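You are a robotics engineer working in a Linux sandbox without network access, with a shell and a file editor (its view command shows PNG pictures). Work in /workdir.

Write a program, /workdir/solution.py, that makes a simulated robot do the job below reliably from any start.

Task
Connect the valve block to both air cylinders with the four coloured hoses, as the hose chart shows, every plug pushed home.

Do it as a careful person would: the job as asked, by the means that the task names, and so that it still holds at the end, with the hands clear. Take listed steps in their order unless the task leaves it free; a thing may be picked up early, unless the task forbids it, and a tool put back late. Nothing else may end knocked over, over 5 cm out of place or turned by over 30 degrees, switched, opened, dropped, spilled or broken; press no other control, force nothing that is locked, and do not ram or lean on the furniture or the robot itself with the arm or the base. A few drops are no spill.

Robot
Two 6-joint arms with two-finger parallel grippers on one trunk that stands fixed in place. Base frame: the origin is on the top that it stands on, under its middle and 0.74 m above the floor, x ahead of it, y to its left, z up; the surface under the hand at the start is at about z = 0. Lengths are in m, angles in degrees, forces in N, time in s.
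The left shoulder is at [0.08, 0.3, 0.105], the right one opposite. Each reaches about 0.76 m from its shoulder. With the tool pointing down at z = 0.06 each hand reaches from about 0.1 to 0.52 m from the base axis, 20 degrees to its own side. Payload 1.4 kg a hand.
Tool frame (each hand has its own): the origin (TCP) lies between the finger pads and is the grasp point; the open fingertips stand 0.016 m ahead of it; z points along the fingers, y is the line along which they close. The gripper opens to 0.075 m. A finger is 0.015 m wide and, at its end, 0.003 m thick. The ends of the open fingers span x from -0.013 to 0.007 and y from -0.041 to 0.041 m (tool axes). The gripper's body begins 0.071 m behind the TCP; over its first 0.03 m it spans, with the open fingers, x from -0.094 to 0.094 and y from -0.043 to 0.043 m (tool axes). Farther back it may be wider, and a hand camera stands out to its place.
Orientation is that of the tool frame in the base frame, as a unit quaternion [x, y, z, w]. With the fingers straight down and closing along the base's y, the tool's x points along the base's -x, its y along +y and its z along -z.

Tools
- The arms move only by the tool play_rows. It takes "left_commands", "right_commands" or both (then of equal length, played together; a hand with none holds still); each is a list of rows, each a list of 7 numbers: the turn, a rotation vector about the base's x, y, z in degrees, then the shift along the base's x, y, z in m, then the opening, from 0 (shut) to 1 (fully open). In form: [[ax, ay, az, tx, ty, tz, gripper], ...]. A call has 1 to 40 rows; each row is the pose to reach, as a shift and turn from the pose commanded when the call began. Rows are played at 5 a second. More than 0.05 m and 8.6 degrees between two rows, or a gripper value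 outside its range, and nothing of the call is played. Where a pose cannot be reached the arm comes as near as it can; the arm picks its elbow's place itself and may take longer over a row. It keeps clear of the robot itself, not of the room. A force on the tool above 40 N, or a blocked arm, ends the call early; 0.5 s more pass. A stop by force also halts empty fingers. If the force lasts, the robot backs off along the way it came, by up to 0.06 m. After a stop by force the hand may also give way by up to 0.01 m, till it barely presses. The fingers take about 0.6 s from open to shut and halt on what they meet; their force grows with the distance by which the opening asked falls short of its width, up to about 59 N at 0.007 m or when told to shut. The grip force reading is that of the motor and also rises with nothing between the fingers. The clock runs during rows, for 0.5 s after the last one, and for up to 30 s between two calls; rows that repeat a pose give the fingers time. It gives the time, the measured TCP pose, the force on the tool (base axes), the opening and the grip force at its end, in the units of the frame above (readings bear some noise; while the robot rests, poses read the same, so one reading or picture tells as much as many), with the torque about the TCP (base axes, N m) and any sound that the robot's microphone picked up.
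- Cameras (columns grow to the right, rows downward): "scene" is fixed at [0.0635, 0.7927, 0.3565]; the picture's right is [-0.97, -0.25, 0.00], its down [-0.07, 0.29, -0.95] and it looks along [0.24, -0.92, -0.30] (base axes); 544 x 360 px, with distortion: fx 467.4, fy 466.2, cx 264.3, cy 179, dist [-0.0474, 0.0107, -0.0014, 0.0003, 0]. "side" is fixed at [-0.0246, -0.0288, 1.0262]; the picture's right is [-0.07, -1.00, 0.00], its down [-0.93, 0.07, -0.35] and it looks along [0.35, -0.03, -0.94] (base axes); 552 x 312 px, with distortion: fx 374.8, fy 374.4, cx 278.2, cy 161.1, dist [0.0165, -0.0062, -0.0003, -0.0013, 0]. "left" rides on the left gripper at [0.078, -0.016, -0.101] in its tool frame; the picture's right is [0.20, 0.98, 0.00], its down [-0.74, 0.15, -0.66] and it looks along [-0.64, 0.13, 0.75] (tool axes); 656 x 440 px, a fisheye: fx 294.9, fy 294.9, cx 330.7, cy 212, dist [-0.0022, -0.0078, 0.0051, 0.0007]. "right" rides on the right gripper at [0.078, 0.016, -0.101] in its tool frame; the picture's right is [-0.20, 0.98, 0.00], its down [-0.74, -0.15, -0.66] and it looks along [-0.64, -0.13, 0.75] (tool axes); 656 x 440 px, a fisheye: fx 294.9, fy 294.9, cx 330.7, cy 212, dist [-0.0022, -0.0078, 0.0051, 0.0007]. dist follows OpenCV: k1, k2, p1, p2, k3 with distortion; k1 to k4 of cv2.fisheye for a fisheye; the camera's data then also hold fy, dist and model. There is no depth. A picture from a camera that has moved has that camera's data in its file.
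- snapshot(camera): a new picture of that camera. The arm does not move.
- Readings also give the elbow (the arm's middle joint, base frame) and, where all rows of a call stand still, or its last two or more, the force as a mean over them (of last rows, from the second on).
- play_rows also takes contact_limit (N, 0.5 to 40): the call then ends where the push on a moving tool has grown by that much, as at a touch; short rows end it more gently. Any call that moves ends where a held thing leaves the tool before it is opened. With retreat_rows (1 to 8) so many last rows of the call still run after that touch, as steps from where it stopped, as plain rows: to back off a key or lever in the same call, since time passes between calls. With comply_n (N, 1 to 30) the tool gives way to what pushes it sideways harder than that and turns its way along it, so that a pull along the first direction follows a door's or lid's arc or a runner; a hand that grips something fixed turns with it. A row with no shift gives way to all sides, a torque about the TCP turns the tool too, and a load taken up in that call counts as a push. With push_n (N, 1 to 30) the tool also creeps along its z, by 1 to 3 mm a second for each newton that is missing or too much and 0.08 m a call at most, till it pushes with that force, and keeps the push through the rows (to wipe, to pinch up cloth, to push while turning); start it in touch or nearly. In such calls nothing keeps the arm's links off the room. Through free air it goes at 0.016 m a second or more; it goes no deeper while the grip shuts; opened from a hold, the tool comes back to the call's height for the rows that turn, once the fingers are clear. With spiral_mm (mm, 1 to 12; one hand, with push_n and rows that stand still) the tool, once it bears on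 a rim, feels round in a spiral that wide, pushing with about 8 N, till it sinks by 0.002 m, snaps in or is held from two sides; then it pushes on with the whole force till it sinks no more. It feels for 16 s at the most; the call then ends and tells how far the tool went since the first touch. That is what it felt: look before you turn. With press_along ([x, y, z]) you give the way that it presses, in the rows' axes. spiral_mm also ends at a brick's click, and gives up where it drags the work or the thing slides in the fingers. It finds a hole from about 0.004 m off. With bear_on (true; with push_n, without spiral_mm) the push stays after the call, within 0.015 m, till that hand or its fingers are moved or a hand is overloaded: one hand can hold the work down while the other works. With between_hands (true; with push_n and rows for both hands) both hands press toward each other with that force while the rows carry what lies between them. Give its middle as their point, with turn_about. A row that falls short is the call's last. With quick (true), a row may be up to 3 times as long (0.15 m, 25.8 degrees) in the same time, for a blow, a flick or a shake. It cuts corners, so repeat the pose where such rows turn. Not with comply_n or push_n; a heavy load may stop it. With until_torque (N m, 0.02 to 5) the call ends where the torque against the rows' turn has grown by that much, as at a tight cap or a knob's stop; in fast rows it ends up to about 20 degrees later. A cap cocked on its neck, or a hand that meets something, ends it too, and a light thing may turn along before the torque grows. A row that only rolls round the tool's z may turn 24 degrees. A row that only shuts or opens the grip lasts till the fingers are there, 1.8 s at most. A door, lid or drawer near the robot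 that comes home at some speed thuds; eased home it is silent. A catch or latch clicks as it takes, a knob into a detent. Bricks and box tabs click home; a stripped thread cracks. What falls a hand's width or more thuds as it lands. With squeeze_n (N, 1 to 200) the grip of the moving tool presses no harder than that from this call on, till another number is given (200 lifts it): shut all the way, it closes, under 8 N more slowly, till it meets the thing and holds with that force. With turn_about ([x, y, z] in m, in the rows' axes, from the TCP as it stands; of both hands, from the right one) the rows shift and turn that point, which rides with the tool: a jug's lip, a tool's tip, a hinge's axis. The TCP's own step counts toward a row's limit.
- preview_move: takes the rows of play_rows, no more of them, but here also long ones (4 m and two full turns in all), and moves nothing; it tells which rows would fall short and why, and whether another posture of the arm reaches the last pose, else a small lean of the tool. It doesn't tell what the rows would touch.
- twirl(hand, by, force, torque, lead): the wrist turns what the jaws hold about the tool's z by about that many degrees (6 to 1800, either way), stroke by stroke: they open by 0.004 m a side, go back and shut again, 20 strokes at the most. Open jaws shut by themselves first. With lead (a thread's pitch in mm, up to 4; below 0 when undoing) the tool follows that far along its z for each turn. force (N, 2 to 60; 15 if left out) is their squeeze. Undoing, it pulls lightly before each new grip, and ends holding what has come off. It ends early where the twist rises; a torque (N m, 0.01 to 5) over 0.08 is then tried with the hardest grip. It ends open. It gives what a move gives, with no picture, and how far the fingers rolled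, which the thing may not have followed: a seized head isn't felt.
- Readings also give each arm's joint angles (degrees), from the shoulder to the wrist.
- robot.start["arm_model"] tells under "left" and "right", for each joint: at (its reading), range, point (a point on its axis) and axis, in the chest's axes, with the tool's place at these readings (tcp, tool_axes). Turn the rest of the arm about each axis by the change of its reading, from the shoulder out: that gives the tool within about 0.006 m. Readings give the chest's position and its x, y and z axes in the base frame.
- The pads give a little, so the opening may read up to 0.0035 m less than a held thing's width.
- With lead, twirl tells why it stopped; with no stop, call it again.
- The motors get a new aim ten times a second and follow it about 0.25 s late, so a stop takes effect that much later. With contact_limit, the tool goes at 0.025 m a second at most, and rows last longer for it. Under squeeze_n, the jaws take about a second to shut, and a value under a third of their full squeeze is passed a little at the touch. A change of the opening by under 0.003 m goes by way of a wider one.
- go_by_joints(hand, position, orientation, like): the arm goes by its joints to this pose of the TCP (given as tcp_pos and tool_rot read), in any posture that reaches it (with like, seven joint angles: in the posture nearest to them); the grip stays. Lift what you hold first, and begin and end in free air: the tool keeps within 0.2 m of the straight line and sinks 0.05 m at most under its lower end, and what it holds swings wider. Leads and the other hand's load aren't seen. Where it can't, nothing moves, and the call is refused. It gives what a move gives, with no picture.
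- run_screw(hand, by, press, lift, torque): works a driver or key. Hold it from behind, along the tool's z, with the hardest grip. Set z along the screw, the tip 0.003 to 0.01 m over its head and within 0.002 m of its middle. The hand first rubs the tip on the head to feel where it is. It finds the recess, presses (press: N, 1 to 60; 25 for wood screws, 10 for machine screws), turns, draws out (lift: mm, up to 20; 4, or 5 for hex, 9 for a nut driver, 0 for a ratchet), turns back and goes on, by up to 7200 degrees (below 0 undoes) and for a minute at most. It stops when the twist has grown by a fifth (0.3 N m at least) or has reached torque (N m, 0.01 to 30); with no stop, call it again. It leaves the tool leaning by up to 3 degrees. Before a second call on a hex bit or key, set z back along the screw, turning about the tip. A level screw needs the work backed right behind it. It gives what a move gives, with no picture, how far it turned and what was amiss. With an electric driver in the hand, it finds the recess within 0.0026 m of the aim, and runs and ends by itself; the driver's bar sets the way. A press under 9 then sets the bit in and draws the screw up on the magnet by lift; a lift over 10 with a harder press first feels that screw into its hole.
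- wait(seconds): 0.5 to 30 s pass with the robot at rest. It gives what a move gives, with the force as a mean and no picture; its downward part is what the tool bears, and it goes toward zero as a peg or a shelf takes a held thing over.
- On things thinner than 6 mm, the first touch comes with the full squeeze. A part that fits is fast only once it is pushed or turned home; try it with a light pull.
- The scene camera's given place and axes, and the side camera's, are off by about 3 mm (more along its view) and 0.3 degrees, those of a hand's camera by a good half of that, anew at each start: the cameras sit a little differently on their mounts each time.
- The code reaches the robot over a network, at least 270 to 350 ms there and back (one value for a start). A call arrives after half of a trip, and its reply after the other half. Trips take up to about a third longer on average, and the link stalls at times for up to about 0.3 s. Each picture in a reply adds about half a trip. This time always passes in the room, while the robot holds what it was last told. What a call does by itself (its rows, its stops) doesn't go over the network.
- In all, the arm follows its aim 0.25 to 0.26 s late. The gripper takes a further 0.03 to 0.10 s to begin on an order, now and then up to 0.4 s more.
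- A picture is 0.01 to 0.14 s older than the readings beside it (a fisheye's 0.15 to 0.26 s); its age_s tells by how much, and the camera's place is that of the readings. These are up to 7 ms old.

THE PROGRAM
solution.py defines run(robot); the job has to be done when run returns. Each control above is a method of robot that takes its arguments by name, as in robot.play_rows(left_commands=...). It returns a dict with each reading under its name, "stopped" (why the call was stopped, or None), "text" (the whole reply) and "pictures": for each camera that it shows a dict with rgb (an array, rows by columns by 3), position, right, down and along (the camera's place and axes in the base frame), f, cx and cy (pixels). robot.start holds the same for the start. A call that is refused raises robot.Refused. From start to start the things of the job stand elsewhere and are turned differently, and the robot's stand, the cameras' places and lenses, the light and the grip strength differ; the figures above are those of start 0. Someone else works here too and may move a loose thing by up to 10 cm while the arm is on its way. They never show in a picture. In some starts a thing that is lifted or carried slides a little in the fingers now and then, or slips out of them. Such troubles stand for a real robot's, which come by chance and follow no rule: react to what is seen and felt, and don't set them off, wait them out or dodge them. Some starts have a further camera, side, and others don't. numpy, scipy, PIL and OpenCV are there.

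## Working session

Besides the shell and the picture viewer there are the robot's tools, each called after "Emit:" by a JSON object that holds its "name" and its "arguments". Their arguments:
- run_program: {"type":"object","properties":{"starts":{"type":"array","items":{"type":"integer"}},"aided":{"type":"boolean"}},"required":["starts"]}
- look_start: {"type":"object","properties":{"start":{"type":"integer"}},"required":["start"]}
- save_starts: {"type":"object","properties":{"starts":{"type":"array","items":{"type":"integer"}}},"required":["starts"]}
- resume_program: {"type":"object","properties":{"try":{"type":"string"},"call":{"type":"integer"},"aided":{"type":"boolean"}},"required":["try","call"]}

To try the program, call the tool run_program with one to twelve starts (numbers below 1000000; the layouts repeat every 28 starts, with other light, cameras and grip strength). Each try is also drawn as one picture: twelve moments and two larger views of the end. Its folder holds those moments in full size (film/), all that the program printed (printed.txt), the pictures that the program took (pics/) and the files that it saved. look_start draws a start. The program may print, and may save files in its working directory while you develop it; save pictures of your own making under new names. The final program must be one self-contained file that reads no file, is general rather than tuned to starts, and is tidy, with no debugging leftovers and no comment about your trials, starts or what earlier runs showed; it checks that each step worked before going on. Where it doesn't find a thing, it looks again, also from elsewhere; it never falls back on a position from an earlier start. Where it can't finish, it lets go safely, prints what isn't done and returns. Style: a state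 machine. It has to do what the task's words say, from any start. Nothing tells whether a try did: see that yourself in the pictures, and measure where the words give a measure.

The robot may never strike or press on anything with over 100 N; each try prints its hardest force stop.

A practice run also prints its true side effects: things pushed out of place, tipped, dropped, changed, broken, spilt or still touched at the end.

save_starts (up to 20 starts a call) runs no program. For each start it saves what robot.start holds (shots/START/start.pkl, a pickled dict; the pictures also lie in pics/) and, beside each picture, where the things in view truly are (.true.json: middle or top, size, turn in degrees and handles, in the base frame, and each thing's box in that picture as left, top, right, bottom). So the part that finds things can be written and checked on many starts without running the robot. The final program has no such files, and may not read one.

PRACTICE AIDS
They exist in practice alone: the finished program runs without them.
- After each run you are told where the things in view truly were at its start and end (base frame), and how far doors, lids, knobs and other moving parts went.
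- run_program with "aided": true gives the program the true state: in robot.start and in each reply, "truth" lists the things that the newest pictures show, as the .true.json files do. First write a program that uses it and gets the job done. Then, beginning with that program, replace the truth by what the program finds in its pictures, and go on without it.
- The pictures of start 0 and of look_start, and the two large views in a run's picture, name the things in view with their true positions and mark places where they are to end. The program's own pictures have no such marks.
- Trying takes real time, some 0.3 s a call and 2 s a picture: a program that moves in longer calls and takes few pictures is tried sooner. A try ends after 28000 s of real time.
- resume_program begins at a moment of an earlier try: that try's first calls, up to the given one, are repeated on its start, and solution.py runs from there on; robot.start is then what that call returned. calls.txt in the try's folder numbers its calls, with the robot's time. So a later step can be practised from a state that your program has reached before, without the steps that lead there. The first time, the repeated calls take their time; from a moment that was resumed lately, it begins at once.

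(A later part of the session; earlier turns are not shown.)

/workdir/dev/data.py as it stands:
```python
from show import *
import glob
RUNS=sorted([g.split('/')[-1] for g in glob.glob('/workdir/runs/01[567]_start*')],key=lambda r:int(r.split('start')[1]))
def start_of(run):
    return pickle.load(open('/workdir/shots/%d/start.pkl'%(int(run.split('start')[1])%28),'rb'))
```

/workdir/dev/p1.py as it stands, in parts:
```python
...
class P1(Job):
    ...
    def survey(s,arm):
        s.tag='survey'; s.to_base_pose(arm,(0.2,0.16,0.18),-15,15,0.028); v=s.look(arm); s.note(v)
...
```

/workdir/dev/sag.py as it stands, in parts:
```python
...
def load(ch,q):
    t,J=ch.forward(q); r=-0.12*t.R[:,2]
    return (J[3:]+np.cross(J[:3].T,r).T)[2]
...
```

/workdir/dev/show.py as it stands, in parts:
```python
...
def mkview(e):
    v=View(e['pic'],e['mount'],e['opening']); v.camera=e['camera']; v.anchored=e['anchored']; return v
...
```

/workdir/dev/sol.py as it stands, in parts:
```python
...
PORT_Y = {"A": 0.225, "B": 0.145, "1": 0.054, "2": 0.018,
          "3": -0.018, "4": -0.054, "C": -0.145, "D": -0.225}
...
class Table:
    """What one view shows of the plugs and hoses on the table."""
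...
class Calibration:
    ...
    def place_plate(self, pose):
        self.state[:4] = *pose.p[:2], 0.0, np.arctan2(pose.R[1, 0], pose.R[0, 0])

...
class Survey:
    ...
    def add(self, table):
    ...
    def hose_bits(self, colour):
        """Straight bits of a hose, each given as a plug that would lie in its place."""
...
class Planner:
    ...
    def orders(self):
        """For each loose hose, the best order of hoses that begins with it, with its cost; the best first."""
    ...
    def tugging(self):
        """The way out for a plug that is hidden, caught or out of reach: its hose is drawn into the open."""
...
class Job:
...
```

```bash
cd /workdir; cat src/d_plug.py; cat dev/hooks.py dev/wrapper.py dev/offplan.py
```

```text
# ---------------------------------------------------------------- plugs

def table_colour(view):
    """The colour that the bare table has, or would have, at each pixel."""
    small = cv2.resize(np.log(view.rgb + 6), None, fx=0.25, fy=0.25, interpolation=cv2.INTER_AREA)
    pixels = np.dstack(np.indices(small.shape[:2])[::-1]) * 4 + 1.5
    rays = view.ray(pixels) @ view.camera.R.T
    distance = view.camera.p[2] / np.maximum(-rays[..., 2], 1e-3)
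    table = view.is_free(pixels) & (view.camera.p[0] + rays[..., 0] * distance < -0.003) & (distance < 0.8)
    usual = np.median(small[table] if table.sum() > 50 else small[view.is_free(pixels)], 0)
    grey = table & (np.ptp(small - usual, axis=-1) < 0.15)
    bare = grey
    for _ in range(3):
        weight = bare.astype(np.float32)
        colour = cv2.GaussianBlur(small * weight[..., None], (0, 0), 5) + 1e-3 * usual
        colour /= cv2.GaussianBlur(weight, (0, 0), 5)[..., None] + 1e-3
        bare = grey & ((small - colour).mean(-1) > -0.1)
    return np.exp(cv2.resize(colour, tuple(view.size.tolist())))


def colour_maps(ratio):
    """From colours as a ratio to grey: how much of each hose colour each one is, 0 to 1."""
    level = ratio.mean(-1)
    tint = ratio / level[..., None] - 1
    strength = np.linalg.norm(tint, axis=-1) + 1e-6
    maps = {}
    for name, hue in HUES.items():
        along = tint @ unit(np.float32(hue))
        maps[name] = np.clip(along / np.linalg.norm(hue), 0, 1) * np.clip((along / strength - 0.8) / 0.1, 0, 1)
    maps["black"] = np.clip(-1.3 * np.log(level) - 0.2, 0, 1.3) * np.clip((0.27 - strength) / 0.1, 0, 1)
    return {name: values.astype(np.float32) for name, values in maps.items()}


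def bridged(maps, colour):
    """A colour's map, filled in where a hose of another colour crosses in front."""
    others = np.max([maps[other] for other in COLOURS if other != colour], 0) > 0.3
    closed = cv2.morphologyEx(maps[colour], cv2.MORPH_CLOSE, disc(7))
    return np.where(cv2.dilate(np.uint8(others), disc(2)) > 0, closed, maps[colour])


def plug_pose(centre, yaw):
    """A plug's frame: the origin in the middle of its sleeve, x toward its tip."""
    return Pose(turn(Z * yaw), centre)


def yaw_of(pose):
    return np.arctan2(pose.R[1, 0], pose.R[0, 0])


# Per point of a sleeve's outline: its place along the axis (-1 to 1) and its angle round it.
OUTLINE = np.array([(t, a) for t in np.linspace(-0.8, 0.8, 7) for a in (0, 180)]
                   + [(1, a) for a in (35, 55, 75, 105, 125, 145)] + [(-1, a) for a in (25, 40, 140, 155)])


def sleeve_outline(centres, axes, eye):
    """For sleeves seen from the eye: points on their outlines, and the way out at each."""
    along, angle = OUTLINE[:, :1], OUTLINE[:, 1:] * DEG
    centres, axes = centres[..., None, :], axes[..., None, :]
    to_eye = unit(eye - centres)
    facing = (axes * to_eye).sum(-1, keepdims=True) + 1e-6
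    side = unit(np.cross(axes, to_eye))
    bulge = -np.sign(along * facing) * unit(to_eye - facing * axes)
    points = centres + SLEEVE_HALF * along * axes + SLEEVE_RADIUS * (np.cos(angle) * side + np.sin(angle) * bulge)
    outward = np.cos(angle) * np.abs(facing) * side + np.sin(angle) * along * unit(axes - facing * to_eye)
    return points, unit(outward)


class Plug:
    """A plug as one view shows it: put on the table, along the line of sight from the eye."""

    def __init__(self, colour, pose, score=1.0, eye=None, covered=False):
        self.colour, self.pose, self.score, self.eye, self.covered = colour, pose, score, eye, covered
        self.place, self.yaw = pose.p, yaw_of(pose)
        self.sharpness = 0.0

    def distance(self, other):
        return np.linalg.norm(self.place - other.place)

    def found_among(self, finds):
        """The find that is most like this plug, in a list that is empty if none is."""
        alike = [find for find in finds if find.colour == self.colour and self.distance(find) < 0.03
                 and abs(wrap(self.yaw - find.yaw)) < 25 * DEG]
        return sorted(alike, key=lambda find: 30 * self.distance(find) - find.score)[:1]

    def crosses(self, other):
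        """Whether the hoses of two plugs cross just behind them."""
        axes = np.c_[-self.pose.R[:2, 0], other.pose.R[:2, 0]]
        behind = np.linalg.lstsq(axes, (other.place - self.place)[:2], rcond=None)[0]
        return bool((np.abs(behind - 0.05) < 0.035).all())

    def raised(self, other):
        """This plug at the height that a second view of it gives: it may rest on other hoses."""
        way, other_way = ((plug.eye - plug.place) / (plug.eye - plug.place)[2] for plug in (self, other))
        across = self.pose.R[:, 1]
        rise = (other.place - self.place) @ across / ((way - other_way) @ across + 1e-9) - 0.002
        if not 0.007 < rise < 0.045:
            return self
        return Plug(self.colour, self.pose.shifted(way * rise), self.score, self.eye, self.covered)


class Table:
    """What one view shows of the plugs and hoses on the table."""

    STEP = 0.002
    GRID = np.stack(np.meshgrid(np.arange(-0.45, 0.0, STEP), np.arange(-0.55, 0.55, STEP), SLEEVE_RADIUS,
                                indexing="ij"), -1)[:, :, 0].astype(np.float32)

    def __init__(self, view, seated):
        self.view = view
        self.plain = colour_maps((view.rgb + 6) / table_colour(view))
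        self.maps = {**self.plain, **{colour: bridged(self.plain, colour) for colour in HUES}}
        in_ports = np.zeros(view.free.shape, np.uint8)
        corners = np.array([[x, y, z] for x in (-0.032, 0.002) for y in (-0.009, 0.009) for z in (-0.009, 0.009)])
        for port in seated:
            view.fill_hull(in_ports, port_mouth(port) + corners, view.camera)
        self.open = view.free * (1 - in_ports)

    def amount(self, colour, points):
        """How much of the colour shows at each point, and whether the point is in view."""
        pixels = self.view.project(points)
        seen = sample(self.open, pixels) > 0.5
        return sample(self.maps[colour], pixels) * seen, seen

    def sleeve_score(self, colour, centres, axes):
        """How well sleeves at these places are filled with the colour, stand out by it and have metal at their ends."""
        points, outward = sleeve_outline(centres, axes, self.view.camera.p)
        inside, seen = self.amount(colour, points - 0.002 * outward)
        outside, seen_outside = self.amount(colour, points + 0.002 * outward)
        core = self.amount(colour, points - 0.0055 * outward)[0]
        contrast = np.where(seen & seen_outside, np.minimum(inside - outside, 0.55), -0.2) / 0.55
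        ends = np.array([[0.0165, 0.019, 0.0215], [-0.0165, -0.019, -0.0215]])[..., None]
        metal = self.amount(colour, centres[:, None, None] + ends * axes[:, None, None] + 0.002 * Z)[0].min(-1)
        filled = np.minimum(core / 0.65, 1).mean(-1)
        return contrast.mean(-1) * filled ** 2 * (1 - 0.5 * np.clip(metal - 0.35, 0, 1)).prod(-1)

    def hose_score(self, colour, centres, axes):
        """How surely hoses leave these sleeves at their rear ends."""
        back, aside = np.meshgrid(np.linspace(0.026, 0.048, 6), np.linspace(-0.12, 0.12, 5), indexing="ij")
        way = aside[..., None] * np.cross(Z, axes)[..., None, None, :] - axes[..., None, None, :]
        amount, seen = self.amount(colour, centres[..., None, None, :] + back[..., None] * way - 0.001 * Z)
        return np.where(seen.mean(-1) > 0.7, np.minimum(amount.max(-1) / 0.7, 1), 0.5).mean(-1)

    def fit(self, colour, pose):
        view, prior = self.view, pose
        info = np.diag(np.r_[2 * DEG, 2 * DEG, 4 * DEG, 0.002, 0.002, 0.0007] ** -2.0)
        for reach in (0.002, 0.0015):
            points, outward = sleeve_outline(pose.p, pose.R[:, 0], view.camera.p)
            slopes = view.slopes(points, view.camera)
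            out = np.einsum("nkj,nj->nk", slopes, outward)
            reach = max(1.5, reach * np.linalg.norm(out, axis=1).mean())
            offsets = np.linspace(-reach, reach, 25)
            line = view.project(points)[:, None] + offsets[:, None] * unit(out)[:, None]
            strength = sample(self.maps[colour], line - unit(out)[:, None]) \
                - sample(self.maps[colour], line + unit(out)[:, None])
            offset, weight = best_edges(strength * (sample(self.open, line) > 0.5), offsets, 0.1)
            along = np.einsum("nk,nkj->nj", unit(out), slopes)
            J = np.c_[np.cross(points - pose.p, along), along]
            pose = pose.moved(robust_step(J, offset, weight, info, pose.step_from(prior), reach, 0.8)[0])
        return plug_pose(np.r_[pose.p[:2], SLEEVE_RADIUS], yaw_of(pose))

    def sharpness(self, points):
        """How well each point is seen: 0 if hidden or too far off, else more the nearer it is."""
        to_eye = self.view.camera.p - points
        distance = np.linalg.norm(to_eye, axis=-1)
        seen = (sample(self.open, self.view.project(points)) > 0.5) & (to_eye[..., 2] > 0.42 * distance)
        return (seen * np.maximum(0.46 - distance, 0)).astype(np.float32)

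    def sleeve_colour(self, colour, held):
        """How much of the colour shows on the rear half of a sleeve whose pose is in the camera's frame."""
        return sample(self.maps[colour], self.view.pixel(held.apply(np.outer(np.linspace(-0.004, 0.004, 5), X)))).mean()

    def depth_in_port(self, colour, port):
        """How deep a plug of this colour sits in a port, by its sleeve's front rim, or None if there is none."""
        step, mouth = 0.0002, port_mouth(port)
        up = unit((self.view.camera.p - mouth) * [0, 1, 1])
        ring = np.array([turn(X * angle * DEG) @ up for angle in (-36, -18, 0, 18, 36)]) * SLEEVE_RADIUS
        xs = np.arange(-0.04, 0.006, step)
        amount = sample(self.maps[colour], self.view.project(mouth + ring + xs[:, None, None] * X)).mean(1)
        rims = range(110, len(xs) - 12)
        k = max(rims, key=lambda k: amount[k - 12:k].mean() - amount[k:k + 12].mean() + 0.3 * amount[k - 110:k].mean())
        self.stats = amount[k - 110:k].mean(), amount[k - 12:k].mean() - amount[k:k + 12].mean()
        return xs[k] + HOME_DEPTH if amount[k - 110:k].mean() > 0.45 else None

    @cached_property
    def plugs(self):
        pixels, seen = self.view.project(self.GRID), self.sharpness(self.GRID) > 0
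        found = []
        for colour in COLOURS:
            flat = sample(self.maps[colour], pixels) * seen
            thick = cv2.GaussianBlur(flat, (0, 0), 2.2)
            peaks = (thick > 0.5) & (thick >= cv2.dilate(thick, disc(3))) & (cv2.blur(flat, (27, 27)) < 0.45)
            plugs = [self.plug_at(colour, centre) for centre in self.GRID[peaks][np.argsort(-thick[peaks])[:30]]]
            for plug in sorted(filter(None, plugs), key=lambda p: -p.score):
                if all(plug.distance(p) > 0.013 for p in found if p.colour == colour):
                    found.append(plug)
        return found

    def plug_at(self, colour, centre):
        yaw = 0.0
        for turns, reach, count in ((np.arange(30) * 12, 0.015, 11), (np.linspace(-9, 9, 7), 0.003, 7)):
            yaws, ahead, aside = (each.ravel() for each in np.meshgrid(
                yaw + turns * DEG, np.linspace(-reach, reach, count), np.linspace(-0.18, 0.18, 3) * reach))
            axes = np.c_[np.cos(yaws), np.sin(yaws), 0 * yaws]
            centres = centre + ahead[:, None] * axes + aside[:, None] * np.cross(Z, axes)
            scores = self.sleeve_score(colour, centres, axes) * (2 + self.hose_score(colour, centres, axes)) / 3
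            centre, yaw, score = centres[scores.argmax()], yaws[scores.argmax()], scores.max()
            if score < 0.25:
                return None
        if score < 0.35:
            return None
        pose = self.fit(colour, plug_pose(centre, yaw))
        return Plug(colour, pose, score, self.view.camera.p, self.is_covered(colour, pose))

    def crossings(self):
        """The upper and the lower hose at each crossing: the lower one shows in two pieces."""
        pixels, masks = self.view.project(self.GRID), {}
        for colour in COLOURS:
            masks[colour] = np.uint8(sample(self.plain[colour], pixels) > 0.5) * (self.sharpness(self.GRID) > 0.08)
            masks[colour] &= 1 - cv2.dilate(cv2.morphologyEx(masks[colour], cv2.MORPH_OPEN, disc(6)), disc(8))
        for plug in self.plugs:
            nut = (plug.pose.apply([[-0.028, 0, 0], [0, 0, 0]]) - self.GRID[0, 0]) / self.STEP
            cv2.line(masks[plug.colour], *nut[:, 1::-1].round().astype(int).tolist(), 1, 2)
        pieces = {colour: cv2.connectedComponents(mask)[1] for colour, mask in masks.items()}
        for pair in combinations(COLOURS, 2):
            first, second = (cv2.dilate(masks[colour], disc(2)) for colour in pair)
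            count, contacts = cv2.connectedComponents(cv2.dilate(first & second, disc(1)))
            leading_away = [pieces[own][masks[own] > cv2.dilate(masks[other], disc(5))]
                            for own, other in (pair, pair[::-1])]
            for k in range(1, count):
                counts = [len(np.intersect1d(pieces[own][contacts == k], far)) for own, far in zip(pair, leading_away)]
                if min(counts) == 1 < max(counts):
                    yield pair if counts[0] == 1 else pair[::-1]

    def is_covered(self, colour, pose):
        """Whether another hose lies over a sleeve."""
        points = pose.apply([[x, y, 0] for x in np.linspace(-0.011, 0.011, 12)
                             for y in np.linspace(-0.0045, 0.0045, 5)])
        others = [sample(self.plain[other], self.view.project(points)) for other in COLOURS if other != colour]
        return (np.max(others, 0) > 0.5).mean() > 0.08


class PlugModel:
    """Edge model of a plug seen from close behind. Its pose is in the camera's frame."""

    # The colour channels in which each sleeve is darkest.
    DARKEST = {"red": (0, 0.5, 0.5), "yellow": (0, 0, 1), "blue": (1, 0, 0), "black": (0.45, 0.45, 0.1)}
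    # Arcs of the sleeve's two rims, the nut and the hose: x, radius, angles, 1 if bright outside.
    ARCS = ((-0.0143, 0.0068, (-40, -27, -15, 195, 207, 220), 1),
            (0.0147, 0.0071, range(42, 140, 12), 1),
            (-0.0143, 0.0051, range(30, 151, 24), -1),
            (-0.02, 0.002, range(10, 171, 40), 1))

    def __init__(self, colour, view, pose):
        self.mix, self.view, self.prior = self.DARKEST[colour], view, pose
        self.visible = (1 - view.fingers).astype(np.float32)

    def outline(self, pose):
        """Points on the plug's edges, with the way along each edge and toward its bright side."""
        axis = pose.R[:, 0]
        side = unit(np.cross(pose.p, axis))
        near = np.cross(side, axis)
        edges = [(x * axis + sign * 0.0072 * side, axis, sign * side)
                 for x in (-0.0125, -0.0105, -0.0085) for sign in (-1, 1)]
        for x, radius, angles, bright in self.ARCS:
            for angle in np.radians(angles):
                out = np.cos(angle) * side + np.sin(angle) * near
                edges.append((x * axis + radius * out, np.cross(axis, out), bright * out))
        points, along, bright = (np.array(column) for column in zip(*edges))
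        return points + pose.p, along, bright

    def likely_poses(self, depths):
        """The ways in which the plug may have slid and pitched that best suit the picture."""
        prior, across = self.prior, self.prior.R[:, 1]
        points, along, bright = self.outline(prior)
        normals = self.view.edges(points, along, bright, IDENTITY)[1]
        gradient = self.view.gradient(1.2, self.mix) * self.visible[..., None]
        up, guesses = unit(np.cross(across, prior.p)), []
        shifts = np.array([rise * up + depth * np.cross(up, across)
                           for rise in np.linspace(-0.009, 0.009, 31) for depth in depths])
        for pitch in np.arange(-24, 25, 3) * DEG:
            turned = (points - prior.p) @ turn(across * pitch).T + prior.p
            found = sample(gradient, self.view.pixel(turned + shifts[:, None]))
            score = np.clip((found * normals).sum(-1), -0.04, 0.08).sum(1)
            guesses.append((score.max(), prior.moved(np.r_[across * pitch, shifts[score.argmax()]])))
        return [pose for _, pose in sorted(guesses, key=lambda guess: -guess[0])[:3]]

    def refine(self, pose, info):
        for reach in (4, 3, 2):
            points, along, bright = self.outline(pose)
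            pixels, normals = self.view.edges(points, along, bright, IDENTITY)
            offset, weight = seek_edges(self.view.gradient(0.7, self.mix), pixels, normals, reach, 0.025)
            seen = sample(self.visible, pixels) > 0.5
            shift = np.einsum("nk,nkj->nj", normals, self.view.slopes(points, IDENTITY))
            J = np.c_[np.cross(points - pose.p, shift), shift]
            step, _, residual = robust_step(J, offset, weight * seen, info, pose.step_from(self.prior), reach, 1.0)
            pose = pose.moved(step)
        return (weight * (np.abs(residual) < 1))[seen].sum() / max(seen.sum(), 24), pose

    def fit(self, turns, shifts, depths=(0.0,)):
        """The share of edges found, and the pose; turns and shifts are its spread in its own axes."""
        axes = np.kron(np.eye(2), self.prior.R)
        info = axes @ np.diag(np.r_[np.radians(turns), shifts] ** -2.0) @ axes.T
        fits = [self.refine(pose, info) for pose in [self.prior] + self.likely_poses(depths)]
        return max(fits, key=lambda fit: fit[0])


# ---------------------------------------------------------------- the hose chart

def chart_readings(colours, step):
    """The colours of any eight lines, grouped as the ports are, that a scan across the chart crosses."""
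    runs, place = [], 0.0
    for colour, run in groupby(colours):
        width = step * len(list(run))
        if colour and 0.004 < width < 0.02:
            runs.append((place + width / 2, colour))
        place += width
    for k in range(len(runs) - 7):
        places, found = zip(*runs[k:k + 8])
        gaps = np.diff(places)
        if sorted(found[2:6]) == sorted(found[:2] + found[6:]) == sorted(COLOURS) \
                and gaps[2:5].max() < min(1.5 * gaps[2:5].min(), gaps[[0, 1, 5, 6]].min()):
            yield found


def read_hose_chart(view):
    """The two ports of each colour, if legible. The chart draws the ports in the plate's order, a line from each."""
    paper = cv2.GaussianBlur(cv2.morphologyEx(view.rgb, cv2.MORPH_CLOSE, disc(9)), (0, 0), 4)
    maps = colour_maps((view.rgb + 6) / (paper + 6))
    maps["black"] *= 0.4
    inks = np.dstack([np.full_like(view.free, 0.2)] + [maps[colour] * view.free for colour in COLOURS])
    step, names, votes = 0.001, np.array(["", *COLOURS]), Counter()
    aside, up = np.meshgrid(np.arange(0.35, -0.35, -step), np.arange(0.05, 0.24, 0.002))
    for slope in np.linspace(-0.1, 0.1, 7):
        pixels = view.project(np.dstack([np.full_like(up, CHART_X), aside, up + slope * aside]))
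        for scan in names[sample(inks, pixels).argmax(-1)].tolist():
            votes.update(chart_readings(scan, step))
    for found, count in votes.most_common(1):
        if count >= 5 and count > 0.9 * sum(votes.values()):
            return {colour: [port for port, ink in zip(PORT_Y, found) if ink == colour] for colour in COLOURS}
    return {}
import pickle, time, numpy as np, sol
from sol import *
np.set_printoptions(suppress=True,linewidth=220)
LOG=[]
import builtins
say=builtins.print
def print(*a):
    with open('dbg.txt','a') as f: say(*a,file=f)
class Spy:
    def __init__(s,robot): s.r=robot; s.start=robot.start; s.Refused=robot.Refused; s.truth=robot.start.get('truth'); s.n=0; s.pic=None
    def __getattr__(s,k):
        f=getattr(s.r,k)
        def g(**kw):
            r=f(**kw); s.n+=1
            if r.get('truth'): s.truth=r['truth']
            if k=='snapshot': s.pic=r['pictures'][kw['camera']]
            else:
                extra=[l for l in r['text'].split('\n') if 'joints allow' not in l and 'stops so far' not in l and 'heard: snap' not in l and not any(l.startswith(k) for k in ('t:','left_','right_','chest','head pan'))]
                if extra or r['stopped']: print('   ##',s.n,r['t'],r['stopped'],extra)
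            return r
        return g
def mm(v): return (np.asarray(v)*1000).round(1)
def dg(v): return np.degrees(v).round(2)
_anchor=Job.anchor
def anchor(s,view,*a,**k):
    arm=s.arm; _anchor(s,view,*a,**k); d=view.fit.camera.step_from(view.prediction[0])
    big=np.linalg.norm(d[3:])>0.002 or not view.anchored
    print('    look' if not big else '  LOOK',len(LOG),arm.side[0],view.fit.count,round(view.fit.share,2),dg(d[:3]).round(1),mm(d[3:]))
    LOG.append(dict(side=arm.side,pic=s.robot.pic,mount=view.mount,opening=view.opening,camera=view.camera,anchored=view.anchored,q=arm.q.copy(),truth=s.robot.truth,plate=s.calibration.plate(),tool=arm.tool,call=s.robot.n,tag=getattr(s,'tag',None),held=s.held,plugged=dict(s.plugged),colour=s.errand and s.errand.plug.colour))
    return view
Job.anchor=anchor
def fmt(x):
    if isinstance(x,np.ndarray): return str(mm(x).tolist()) if len(x)!=6 else str(dg(x[:3]).round(1).tolist()+mm(x[3:]).tolist())
    if isinstance(x,(float,np.floating)): return '%.1fmm'%(x*1000) if abs(x)<0.05 else '%.2f'%x
    if isinstance(x,tuple): return '('+' '.join(map(fmt,x))+')'
    return str(x)
Job.note=lambda s,*t: print('  ',*map(fmt,t))
def pl(p): return '%s(%d,%d,%d|%.2f)'%(p.colour[:3]+'*'*bool(p.covered),p.place[0]*1e3,p.place[1]*1e3,p.yaw/DEG,p.score)
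_choose=Planner.choose
def choose(s):
    t=time.process_time(); e=_choose(s); j=s.job
    print('PLUGS',''.join(j.plugged),*map(pl,j.loose_plugs()))
    if e: print('DO',e.arm.side,pl(e.plug),'%d/%d/%d'%(e.grasp.lean,e.grasp.back*1e3,e.grasp.reverse),'->',e.port or (mm(e.spot.p[:2]).tolist(),round(yaw_of(e.spot)/DEG)),'call',j.robot.n,'look',len(LOG),'t',round(j.arm.reply['t']),'cpu',round(time.process_time()-t,1))
    return e
Planner.choose=choose
for _st in State:
    def _wrap(f,name):
        def g(s):
            s.tag=name
            if name=='plan' and getattr(s,'ck',None): checkpoint(s,'%s_%d'%(s.ck,s.robot.n))
            try: return f(s)
            except (Lost,OutOfReach) as e: print('  EXC',name,type(e).__name__); raise
        return g
    setattr(Job,_st.name.lower(),_wrap(getattr(Job,_st.name.lower()),_st.name.lower()))
def save(): pickle.dump(LOG,open('log.pkl','wb'))
def checkpoint(job,name,**extra):
    r=job.robot; job.robot=None
    for a in job.arms.values(): a.robot=None
    pickle.dump((job,r.n,r.truth,extra),open('/workdir/dev/ck_%s.pkl'%name,'wb')); job.robot=r
    for a in job.arms.values(): a.robot=r
    print('CHECKPOINT',name,'call',r.n)
def restore(robot,name):
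    job,n,truth,extra=pickle.load(open('/workdir/dev/ck_%s.pkl'%name,'rb')); job.robot=robot; robot.n=n; robot.truth=truth
    for a in job.arms.values(): a.robot=robot
    return job,extra
def true_plugs(job,colour=None):
    P=job.calibration.plate(); yaw=job.calibration.state[3]
    return [(t['name'].split()[0],P.local(np.array(t['centre'])),wrap(np.radians(t['yaw']+90)-yaw),t['tilt']) for t in job.robot.truth if 'plug' in t['name'] and (colour is None or t['name'].startswith(colour))]
_swing=Arm.swing
def swing(s,goal,opening=None):
    was=s.adrift; _swing(s,goal,opening)
    miss=s.read_tool.step_from(s.chain.forward(goal)[0])
    if was or np.linalg.norm(miss[:3])>2*DEG or np.linalg.norm(miss[3:])>0.012: print('  RESYNC',was,dg(s.q-goal).round(1))
Arm.swing=swing
import sys; sys.path.insert(0,'/workdir/dev')
from hooks import *
def run(robot):
    robot=Spy(robot); job=Job(robot)
    try: job.run()
    finally: save(); say(''.join(sorted(job.home)),job.errands)
# offline: planner on the logged survey views, with a crude model of what errands do
from data import *
import types
S=pickle.load(open('set.pkl','rb'))
def one(k):
    L=[e for e in S if int(e['run'].split('start')[1])%28==k and e['tag'] in('survey','find')]
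    if not L: return '%d none'%k
    robot=types.SimpleNamespace(start=start_of(L[0]['run']),n=0); job=Job(robot); job.chart={"red":"1B","blue":"2A","yellow":"3D","black":"4C"}; job.calibration.place_plate(L[-1]['plate'])
    for e in L: job.survey.add(Table(mkview(e),{}))
    out='%d: '%k+' '.join('%s(%d,%d)'%(p.colour[:3],p.place[0]*100,p.place[1]*100) for p in job.loose_plugs())+'\n   '
    t=time.time()
    for n in range(22):
        if len(job.plugged)==8: break
        e=_choose(job.planner)
        if not e: out+='NONE'; break
        job.arm=e.arm
        c=e.plug.colour; job.survey.plugs.remove(e.plug); job.survey.hoses[c]*=0
        if e.port: job.plugged[e.port]=c; out+='%s%s '%(e.arm.side[0],e.port); goal=port_mouth(e.port)-X*0.02
        else:
            job.planner.used_spots.append((c,e.spot.p)); job.survey.plugs.append(Plug(c,e.spot)); goal=e.spot.p
            out+='%s:%s%s(%d>%d,%d) '%(e.arm.side[0],c[:3],'' if c==job.planner.current else '!',e.plug.place[1]*100,round(e.spot.p[0]*100),round(e.spot.p[1]*100))
        for p in job.loose_plugs(c):
            d=(goal-p.place)*[1,1,0]; n=np.linalg.norm(d)
            if n>0.3: p.pose=p.pose.shifted(d*(1-0.3/n)); p.place=p.pose.p
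    return out+'%.0fs'%(time.time()-t)
from hooks import _choose
if __name__=='__main__':
    from multiprocessing import Pool
    with Pool(4) as p:
        for o in p.imap(one,map(int,sys.argv[1:])): say(o)
```

```bash
cd /workdir; cat src/a_geom.py src/e_arm.py; cat dev/l.sh dev/final.py dev/build.sh dev/ed.py
```

```text
"""Connects the valve block to both air cylinders with four hoses, as the hose chart shows.

All task poses are in the plate's frame: the origin is on the table under the middle of the
row of port mouths, x points into the ports, y to the left, z up. The hand cameras see the
plate in nearly every picture, and a Kalman filter turns that into each arm's true pose.
"""
from collections import Counter
from contextlib import suppress
from dataclasses import dataclass
from enum import Enum, auto
from functools import cached_property
from itertools import combinations, groupby, permutations

import cv2
import numpy as np
from scipy.sparse.csgraph import minimum_spanning_tree, shortest_path
from scipy.spatial.transform import Rotation

X, Y, Z = np.eye(3)
DEG = np.pi / 180
SIDES = ("left", "right")

# The test plate.
PORT_Y = {"A": 0.225, "B": 0.145, "1": 0.054, "2": 0.018,
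          "3": -0.018, "4": -0.054, "C": -0.145, "D": -0.225}
PORT_Z = 0.036
BORE_RADIUS = 0.00345
FACE_X, BACK_X = 0.0097, 0.054
FOOT_Z, TOP_Z = 0.0066, 0.0654
CHART_X = 0.15

# The plugs: a coloured sleeve with a metal tip ahead and a nut behind. Hues are relative to grey.
SLEEVE_RADIUS, SLEEVE_HALF, TIP_END = 0.0075, 0.015, 0.027
HOME_DEPTH = 0.013
HUES = {"red": (0.91, -0.43, -0.48), "yellow": (0.44, 0.2, -0.64), "blue": (-0.32, -0.04, 0.36)}
COLOURS = (*HUES, "black")

# The arms and grippers.
STIFFNESS = np.array([80.0, 80.0, 80.0, 10.0, 10.0, 10.0])
EMPTY_OPENING, GRASP_OPENING, WIDE_OPENING, FULL_OPENING = 0.0008, 0.023, 0.04, 0.075
FINGER = np.array([[8, 0, 17], [8, 3, 17], [-6, 0, 17], [-6, 3, 17], [8, 6, -18], [-19, 0, -1],
                   [-38, 0, -26], [8, 23, -50], [8, 24, -72], [-46, 0, -52], [8, 0, -72],
                   [-46, 0, -72]]) / 1000
FINGER_EDGES = np.array([[[-10.3, 0.1, 10.7], [-34.3, 1.3, -16]], [[6.2, 2.7, 14.8], [6.1, 7.1, -9.9]],
                         [[6.2, 11, -20.1], [6.2, 20.3, -42.8]]]) / 1000
BODY = np.array([[x, y, -0.071] for x in (-0.046, 0.012) for y in (-0.044, 0.044)])
CAMERA = np.array([[x, y, -0.085] for x in (0.05, 0.094) for y in (-0.033, 0.033)])
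FEET = np.array([[0.0, 0.0], [0.06, 0.3], [0.06, -0.3]])


# ---------------------------------------------------------------- geometry

def turn(vector):
    return cv2.Rodrigues(np.asarray(vector, float))[0]


def turn_vector(matrix):
    return Rotation.from_matrix(matrix).as_rotvec()


def nearest_turn(matrix):
    left, _, right = np.linalg.svd(matrix)
    return left @ right


def unit(vector):
    return vector / (np.linalg.norm(vector, axis=-1, keepdims=True) + 1e-12)


def wrap(angle):
    return (angle + np.pi) % (2 * np.pi) - np.pi


def tool_turn(yaw, lean):
    """Fingers down, closing across the heading, their tips leaning forward along it."""
    return turn(Z * yaw) @ turn(-Y * lean) @ np.diag([-1.0, 1.0, -1.0])


class Pose:
    def __init__(self, R, p):
        self.R, self.p = R, np.asarray(p, float)

    def __matmul__(self, other):
        return Pose(self.R @ other.R, self.R @ other.p + self.p)

    def inverse(self):
        return Pose(self.R.T, -self.R.T @ self.p)

    def apply(self, points):
        return np.asarray(points) @ self.R.T + self.p

    def local(self, points):
        return (np.asarray(points) - self.p) @ self.R

    def moved(self, step):
        """This pose turned about its own origin by step[:3] and shifted by step[3:]."""
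        return Pose(turn(step[:3]) @ self.R, self.p + step[3:])

    def shifted(self, shift):
        return Pose(self.R, self.p + shift)

    def at_height(self, z):
        return Pose(self.R, np.r_[self.p[:2], z])

    def step_from(self, other):
        return np.r_[turn_vector(self.R @ other.R.T), self.p - other.p]


IDENTITY = Pose(np.eye(3), np.zeros(3))


class Chain:
    """Kinematics of one arm in the base frame."""

    def __init__(self, start, side):
        model = start["arm_model"][side]
        chest = Pose(np.array(start["chest axes"]).T, start["chest position"])
        self.used = [i for i, axis in enumerate(model["axis"]) if np.linalg.norm(axis) > 0.5]
        self.axes = unit(np.array(model["axis"])[self.used] @ chest.R.T)
        self.points = chest.apply(np.array(model["point"])[self.used])
        self.home = np.radians(model["at"])[self.used]
        self.range = np.radians(model["range"])[self.used]
        self.tool = chest @ Pose(nearest_turn(np.array(model["tool_axes"]).T), model["tcp"])

    def forward(self, q):
        """The tool's pose and its Jacobian (turn, then shift)."""
        link, axes, points = IDENTITY, [], []
        for axis, point, angle in zip(self.axes, self.points, q - self.home):
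            axes.append(link.R @ axis)
            points.append(link.apply(point))
            R = turn(axis * angle)
            link = link @ Pose(R, point - R @ point)
        tool, axes = link @ self.tool, np.array(axes)
        return tool, np.vstack([axes.T, np.cross(axes, tool.p - np.array(points)).T])

    def solve(self, goal, seed):
        q = np.array(seed, float)
        for _ in range(30):
            tool, J = self.forward(q)
            error = goal.step_from(tool)
            if np.abs(error).max() < 1e-5:
                return np.r_[q[:5], wrap(q[5])]
            step = np.linalg.solve(J.T @ J + 1e-6 * np.eye(6), J.T @ error)
            q += step * min(1.0, 0.4 / np.abs(step).max())
        return None

    def torques(self, q, force, point):
        """Joint torques that exert this force (base axes) at this point of the tool's frame."""
        tool, J = self.forward(q)
        return J.T @ np.r_[np.cross(tool.R @ point, force), force]

    def margin(self, q):
        """The least angle by which a joint is clear of its end."""
        if q is None:
            return -np.pi
        return min((q - self.range[:, 0]).min(), (self.range[:, 1] - q).min())


# ---------------------------------------------------------------- arms

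class Calibration:
    """Kalman filter over the plate's place and the errors of each arm's joints and hand."""

    PARTS = ("offset", "slack", "sag", "play", "hand")
    PLAY = np.array([0.08, 0.1, 0.12, 0.25, 0.2, 0.2]) * DEG

    def __init__(self):
        mean, spread = np.zeros((2, len(self.PARTS), 6))
        mean[1:3] = np.radians([[-0.08, 0, 0, 0, 0, 0], [0, -2, -1, -1.5, 0, 0]])
        spread[:3] = np.radians([[0.8, 0.6, 0.5, 3, 3, 3], [0.08] + [0.12] * 5, [0, 1.3, 1.5, 4, 4, 0]])
        spread[3:] = self.PLAY, [0.2 * DEG] * 3 + [0.001] * 3
        self.state = np.r_[np.zeros(4), mean.ravel(), mean.ravel()]
        self.covariance = np.diag(np.r_[0.04, 0.04, 0.003, 6 * DEG, spread.ravel(), spread.ravel()] ** 2)

    def part(self, side, name):
        first = 4 + 6 * (len(self.PARTS) * SIDES.index(side) + self.PARTS.index(name))
        return slice(first, first + 6)

    def plate(self, state=None):
        state = self.state if state is None else state
        return Pose(turn(Z * state[3]), state[:3])

    def place_plate(self, pose):
        self.state[:4] = *pose.p[:2], 0.0, np.arctan2(pose.R[1, 0], pose.R[0, 0])

    def joint_error(self, arm, q, state=None):
        state = self.state if state is None else state
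        offset, slack, sag, play = (state[self.part(arm.side, name)] for name in self.PARTS[:4])
        return offset + slack * arm.way + sag * arm.chain.torques(q, Z, -0.12 * Z) + play

    def hand(self, arm, state=None):
        state = self.state if state is None else state
        return IDENTITY.moved(state[self.part(arm.side, "hand")])

    def tool(self, arm, q, state=None):
        true_q = q + self.joint_error(arm, q, state)
        return self.plate(state).inverse() @ arm.chain.forward(true_q)[0] @ self.hand(arm, state)

    def predict(self, arm):
        """The camera's pose, its slopes against the state, and its covariance."""
        camera = arm.tool @ arm.mount
        G = np.zeros((6, len(self.state)))
        for k in np.r_[:4, self.part(arm.side, "offset").start:self.part(arm.side, "hand").stop]:
            state = self.state.copy()
            state[k] += 1e-5
            G[:, k] = (self.tool(arm, arm.q, state) @ arm.mount).step_from(camera) / 1e-5
        noise = np.diag([0.05 * DEG] * 3 + [0.0002] * 3) ** 2
        return camera, G, G @ self.covariance @ G.T + noise

    def correct(self, arm, fit):
        before = self.state.copy()
        for _ in range(2):
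            camera, G, covariance = self.predict(arm)
            gain = self.covariance @ G.T @ np.linalg.inv(covariance)
            self.state = before + gain @ (fit.camera.step_from(camera) + G @ (self.state - before))
        self.covariance -= gain @ (covariance - np.linalg.inv(fit.info)) @ gain.T

    def loosen(self, side, travel):
        """The play that the last picture showed fades as the joints move on."""
        play = self.part(side, "play")
        keep = np.ones(len(self.state))
        keep[play] = np.exp(-np.abs(travel) / (12 * DEG))
        self.state *= keep
        self.covariance *= np.outer(keep, keep)
        self.covariance[play, play] += np.diag((1 - keep[play] ** 2) * self.PLAY ** 2)


class Friction:
    """Per joint, the lead of the command over the joint: bias + band * way of the last motion."""

    MOST_ERROR = 1.3 * DEG

    def __init__(self):
        self.state = np.c_[np.zeros(6), [0.25, 0.75, 0.7, 0.7, 0.6, 0.4]] * DEG
        self.covariance = np.tile(np.diag([0.3 * DEG, 0.3 * DEG]) ** 2, (6, 1, 1))

    def lead(self, way):
        return self.state[:, 0] + self.state[:, 1] * way

    def learn(self, lead, way, moved):
        if np.abs(lead - self.lead(way)).max() > self.MOST_ERROR:
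            return
        self.covariance += np.diag([0.05 * DEG, 0.02 * DEG]) ** 2
        for j in np.flatnonzero(moved & (np.abs(way) > 0.99)):
            h = np.array([1.0, way[j]])
            gain = self.covariance[j] @ h / (h @ self.covariance[j] @ h + (0.06 * DEG) ** 2)
            self.state[j] += gain * (lead[j] - h @ self.state[j])
            self.covariance[j] -= np.outer(gain, h @ self.covariance[j])


class OutOfReach(Exception):
    """The arm can't get to a pose."""


def eased(count):
    """Shares of a way, one a row, that start and end slowly."""
    shares = np.arange(1, count + 1) / count
    return shares ** 2 * (3 - 2 * shares)


class Arm:
    def __init__(self, robot, side, calibration):
        self.robot, self.side, self.calibration = robot, side, calibration
        self.chain = Chain(robot.start, side)
        self.q, self.stopped, self.snapped = self.chain.home, False, False
        self.read(robot.start)
        picture = robot.start["pictures"][side]
        self.mount = measured_mount(View(picture, self.read_tool.inverse() @ camera_pose(picture), self.opening))
        self.command, self.adrift = self.read_tool, False
        self.aim = self.opening
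        self.way = np.zeros(6)
        self.friction = Friction()

    def read(self, reply):
        turned = Rotation.from_quat(reply[self.side + "_tool_rot"]).as_matrix()
        self.read_tool = Pose(turned, reply[self.side + "_tcp_pos"])
        seed = np.radians(reply[self.side + "_joint angles"])[self.chain.used]
        q = self.chain.solve(self.read_tool, seed)
        self.q = seed if q is None else q
        self.opening = reply[self.side + "_gripper_width"]
        self.snapped |= "snap" in reply.get("text", "")
        self.reply = reply

    @property
    def tool(self):
        return self.calibration.tool(self, self.q)

    def joints(self, tool, seed=None):
        """The joint readings that put the tool at this pose of the plate's frame, or None."""
        goal = self.calibration.plate() @ tool @ self.calibration.hand(self).inverse()
        q = self.chain.solve(goal, self.q if seed is None else seed)
        if q is None:
            return None
        return q - self.calibration.joint_error(self, q - self.calibration.joint_error(self, q))

    def clearance(self, q):
        """By how much the fingers and the camera keep their distance from the robot's own feet."""
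        points = self.chain.forward(q)[0].apply([[0, 0, 0], [0.094, 0, -0.085]])
        if points[1, 2] > 0.2:
            return np.inf
        return (np.linalg.norm(points[:, None, :2] - FEET, axis=-1).min(1) - [0.15, 0.085]).min()

    def reaches(self, *tools, spare=0):
        """Whether the arm gets to these poses; plans ask for room to spare."""
        solutions = (self.joints(tool, self.chain.home) for tool in tools)
        return all(self.chain.margin(q) > (4 + 4 * spare) * DEG and self.clearance(q) > 0.006 + 0.007 * spare
                   for q in solutions)

    def line(self, goal, speed, start=None, seed=None):
        """Joint readings, one a row, that ease the tool along a straight line at this top speed."""
        start = start or self.tool
        step = goal.step_from(start)
        length = max(np.linalg.norm(step[3:]), 0.2 * np.linalg.norm(step[:3]))
        count = int(np.ceil(1.5 * length / (0.2 * speed))) + 1
        path, q = [], self.q if seed is None else seed
        for share in eased(count):
            q = self.joints(start.moved(step * share), q)
            if self.chain.margin(q) < 2 * DEG:
                raise OutOfReach
            path.append(q)
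        return path

    def play(self, path, opening=None, push=None, rest=1, free=True, **options):
        """Takes the joints through these readings, leading each one by its friction."""
        if opening is not None:
            self.aim = opening
        before, last, poses = self.q, self.q, [self.command]
        for k, q in enumerate(path):
            self.way = np.clip(self.way + (q - last) / (0.03 * DEG), -1, 1)
            commanded = q + self.friction.lead(self.way) + (0 if push is None else push[k])
            commanded = np.clip(commanded, *(self.chain.range + [DEG, -DEG]).T)
            step = self.chain.forward(commanded)[0].step_from(poses[-1])
            count = 1 + int(max(np.linalg.norm(step[:3]) / (8.4 * DEG), np.linalg.norm(step[3:]) / 0.049))
            poses += [poses[-1].moved(step * (n + 1) / count) for n in range(count)]
            last = q
        poses = poses[1:] + poses[-1:] * rest
        while poses:
            part, poses = poses[:40], poses[40:]
            steps = [pose.step_from(self.command) for pose in part]
            rows = [[*np.degrees(s[:3]).tolist(), *s[3:].tolist(), min(1.0, self.aim / FULL_OPENING)] for s in steps]
            try:
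                self.read(self.robot.play_rows(**{self.side + "_commands": rows}, **options))
            except self.robot.Refused:
                self.stopped = True
                break
            self.command = part[-1]
            self.stopped = bool(self.reply["stopped"]) or "out of reach" in self.reply["text"]
            if self.stopped:
                self.command, self.adrift = self.read_tool, True
                break
        self.calibration.loosen(self.side, self.q - before)
        if path and free and not (self.stopped or self.adrift):
            self.friction.learn(commanded - self.q, self.way, np.abs(self.q - before) > 0.08 * DEG)

    def swing(self, goal, opening=None):
        """Goes to these joint readings in an arch through free air.

        A stop leaves the commanded pose known only roughly; where a free swing ends tells it again.
        """
        if self.chain.margin(goal) < 2 * DEG:
            raise OutOfReach
        distance = np.linalg.norm(self.chain.forward(goal)[0].p - self.read_tool.p)
        count = int(max(distance, 0.25 * np.abs(goal - self.q).max()) / 0.016) + 3
        arch = -np.eye(6)[1] * min(0.4 * distance, 5 * DEG)
        self.play([self.q + (goal - self.q) * s + arch * 4 * s * (1 - s) for s in eased(count)], opening)
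        if self.stopped:
            raise OutOfReach
        miss = self.read_tool.step_from(self.chain.forward(goal)[0])
        if self.adrift or np.linalg.norm(miss[:3]) > 2 * DEG or np.linalg.norm(miss[3:]) > 0.012:
            self.command, self.adrift = self.chain.forward(self.q + self.friction.lead(self.way))[0], False

    def swing_to(self, tool, opening):
        self.swing(self.joints(tool, self.chain.home), opening)

    def rise(self, z):
        """Takes the hand straight up to this height, or else by the shoulder alone."""
        if self.tool.p[2] > z - 0.01:
            return
        try:
            self.move(self.tool.shifted(-X * 0.005).at_height(z), free=False)
        except OutOfReach:
            step = np.eye(6)[1] * (z - self.tool.p[2]) / self.chain.forward(self.q)[1][5, 1]
            self.play([self.q + step * share for share in eased(8)], free=False)

    def route(self, goals, speed):
        path, start = [], self.tool
        for goal in goals:
            path += self.line(goal, speed, start, path[-1] if path else None)
            start = goal
        return path

    def move(self, *goals, speed=0.1, **options):
        self.play(self.route(goals, speed), **options)

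    def settle(self, goal, tolerance, tries=3):
        """Steps toward a near pose until the tool is there to within a tolerance for each axis."""
        for _ in range(tries):
            if (np.abs(self.tool.p - goal.p) < tolerance).all():
                break
            self.move(goal, speed=0.03)

    def press(self, tools, point, forces, **options):
        """Aims at poses while the soft joints are wound up to exert forces at a point, one of each a row."""
        path, to_base = [self.joints(tool) for tool in tools], self.calibration.plate().R
        if any(q is None for q in path):
            raise OutOfReach
        leads = [self.chain.torques(q, to_base @ force, point) / STIFFNESS for q, force in zip(path, forces)]
        self.play(path, push=leads, free=False, comply_n=30, **options)

    def grip(self, opening):
        self.play([], opening, rest=4)

    def snapshot(self):
        picture = self.robot.snapshot(camera=self.side)["pictures"][self.side]
        return View(picture, self.mount, self.opening)
#!/bin/bash
python3 /workdir/dev/lg.py "$@" | sed -E 's/; tip \[[^]]*\]//g; s/; hover \(\[[^]]*,7\.5\][^)]*\) 2 \[[^]]*\]//; s/; NOANCHOR [0-9]+ [0-9]+ [0-9.]+//g; s/stopped in row [0-9]+ \([a-z]+ hand\): the arm was blocked[^;]*; the co[a-z ]*/BLOCKED/g; s/ c[0-9]+ L/ L/' | cut -c1-${W:-260}
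import re,ast
s=open('/workdir/dev/sol.py').read()
s=s.replace('''    def note(self, *things):
        pass

''','')
lines=[l for l in s.split('\n') if not re.match(r'\s*(self\.note\(|view\.fit, view\.prediction|self\.stats =)',l)]
s='\n'.join(lines)
ast.parse(s)
open('/workdir/dev/final_solution.py','w').write(s)
# crude lint
tree=ast.parse(s)
defs=[n.name for n in ast.walk(tree) if isinstance(n,(ast.FunctionDef,ast.ClassDef))]
for n in ast.walk(tree):
    if isinstance(n,(ast.Import,ast.ImportFrom)): defs+=[a.asname or a.name for a in n.names]
    if isinstance(n,ast.Name) and isinstance(n.ctx,ast.Store): defs.append(n.id)
    if isinstance(n,ast.Attribute) and isinstance(n.ctx,ast.Store): defs.append(n.attr)
    if isinstance(n,ast.arg): defs.append(n.arg)
loads={n.id for n in ast.walk(tree) if isinstance(n,ast.Name) and isinstance(n.ctx,ast.Load)}|{n.attr for n in ast.walk(tree) if isinstance(n,ast.Attribute) and isinstance(n.ctx,ast.Load)}
print('unused',sorted(set(defs)-loads))
for f in ast.walk(tree):
    if isinstance(f,ast.FunctionDef):
        st={n.id for n in ast.walk(f) if isinstance(n,ast.Name) and isinstance(n.ctx,ast.Store)}|{a.arg for a in f.args.args}
        ld={n.id for n in ast.walk(f) if isinstance(n,ast.Name) and isinstance(n.ctx,ast.Load)}
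        if st-ld-{'_','self'}: print('local',f.name,st-ld-{'_','self'})
print(len(lines),'lines; long:',[(i+1,len(l)) for i,l in enumerate(lines) if len(l)>120])
#!/bin/bash
cd /workdir/src; cat [a-z]_*.py > /workdir/dev/sol.py
def edit(p,*pairs):
    p='/workdir/src/'+p; s=open(p).read()
    for a,b in pairs:
        if isinstance(a,tuple): i=s.index(a[0]); j=s.index(a[1],i); s=s[:i]+b+s[j:]
        else:
            assert s.count(a)==1,(p,a,s.count(a)); s=s.replace(a,b)
    open(p,'w').write(s)
```

```bash
cd /workdir; grep -n "def sample" -A14 src/b_view.py; cd dev; bash build.sh; python3 final.py; cat > t6.py <<'EOF'
from data import *
import types
S=pickle.load(open('set.pkl','rb'))
L=[e for e in S if int(e['run'].split('start')[1])%28==6 and e['tag'] in('survey','find')]
robot=types.SimpleNamespace(start=start_of(L[0]['run']),n=0); job=Job(robot); job.chart={"red":"1B","blue":"2A","yellow":"3D","black":"4C"}; job.calibration.place_plate(L[-1]['plate'])
say(job.survey.hose_bits('red'), job.survey.hoses['red'].dtype)
job.planner.current='red'
say(job.planner.tugging())
job.plugged={'1':'red'}
say(job.planner.tugging())
for e in L: job.survey.add(Table(mkview(e),{}))
t=time.time(); b=job.survey.hose_bits('red'); say(len(b),time.time()-t,job.survey.hoses['red'].dtype)
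t=time.time(); say(job.planner.tugging(),time.time()-t)
job.plugged={p:'red' for p in PORT_Y}
say(job.planner.orders())
EOF
python3 t6.py; cat lg.py | head -60
```

```text
10:def sample(image, pixels):
11-    """Bilinear samples of an image at an array of pixels of any shape."""
12-    shape, count = pixels.shape[:-1], int(np.prod(pixels.shape[:-1]))
13-    grid = np.zeros((count // 1024 + 1, 1024, 2), np.float32)
14-    grid.reshape(-1, 2)[:count] = pixels.reshape(-1, 2)
15-    values = cv2.remap(image, grid, None, cv2.INTER_LINEAR)
16-    return values.reshape((-1,) + image.shape[2:])[:count].reshape(shape + image.shape[2:])
17-
18-
19-def disc(radius):
20-    return cv2.getStructuringElement(cv2.MORPH_ELLIPSE, (2 * radius + 1, 2 * radius + 1))
21-
22-
23-class View:
24-    """One picture of a hand's fisheye camera, with the gripper masked out."""
unused ['_', '__init__', '__matmul__', 'align', 'back_out', 'check_port', 'find_plate', 'grasp_at_port', 'hover', 'inspect', 'lay_down', 'let_go', 'lift', 'plan', 'push_home', 'read_chart', 'trace_hose']
1929 lines; long: []
[] float32
None
None
20 5.735978364944458 float32
Errand(arm=<sol.Arm object at 0x7f2b2a33afd0>, plug=<sol.Plug object at 0x7f2b136e0170>, grasp=Grasp(lean=10, back=0.0, reverse=False, tug=True), port=None, spot=<sol.Pose object at 0x7f2b136c7e90>, tries=0) 8.972747802734375
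[]
# compact log: one line per errand, routine values left out
import sys,re
def show(run,full=False,lo=0,hi=999):
    lines=[]; cur=None; plugs=''
    for l in open(f'/workdir/runs/{run}/dbg.txt'):
        l=re.sub(r'\s+',' ',l.strip()).replace(', ',',').replace('mm','')
        if l.startswith('look'): continue
        if l.startswith('LOOK'):
            w=l.split()
            if int(w[3])>50 and float(w[4])>0.6: continue
            l='NOANCHOR %s %s %s'%(w[1],w[3],w[4])
        if l.startswith('PLUGS'): plugs=l; continue
        if l.startswith('DO'):
            cur=[re.sub(r' cpu.*| t \d+','',l[3:]).replace('call ','c').replace('look ','L').replace('.0,',',').replace('.0]',']')]; lines.append(cur)
            if full>1: cur[0]=plugs+'\n'+cur[0]
            continue
        if cur is None: cur=['start']; lines.append(cur)
        n=[float(x) for x in re.findall(r'-?\d+\.?\d*',l)]
        if not full:
            if l.startswith("chart") and "red" in l: continue
            if (l.startswith("hover (") and n[2]<8 and n[5]==2 and max(map(abs,n[6:]))<3) or l.startswith("pull cam") or l.startswith('grip 13'): continue
            if l.startswith('down') and max(map(abs,n))<2: continue
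            if l.startswith('held ') and 'back' not in l and n[0]>0.55 and max(map(abs,n[1:4]))<3 and max(map(abs,n[4:]))<1.5: continue
            if l.startswith('first fit') and n[0]>0.55 and abs(n[1]-0.8)<3.5 and abs(n[4])<3: continue
            if l.startswith('tip') and n[0]>5 and not any('tip' in c for c in cur): continue
            if l.startswith('push 14') and 'True' in l: continue
            if l.startswith('pull ') and n[0]>7.5: continue
            if l.startswith('colour') and n[0]>0.6 and n[0]<1.4: continue
            if l.startswith('port') and 'None' not in l and n[-2]>0.6 and abs(n[-1]-13.3)<0.75: continue
        if l.startswith('##'): l=l[:75]
        cur.append(l)
    print('==',run)
    for c in lines[lo:hi][:40]: print('; '.join(c if len(c)<34 else c[:26]+['...']+c[-7:])[:1500])
if __name__=='__main__':
    a=sys.argv[1:]; full=sum(x=='-f' for x in a); r=[x for x in a if ':' in x]; lo,hi=map(int,r[0].split(':')) if r else (0,999)
    for run in a:
        if 'start' in run: show(run.split('/')[-1],full,lo,hi)
```

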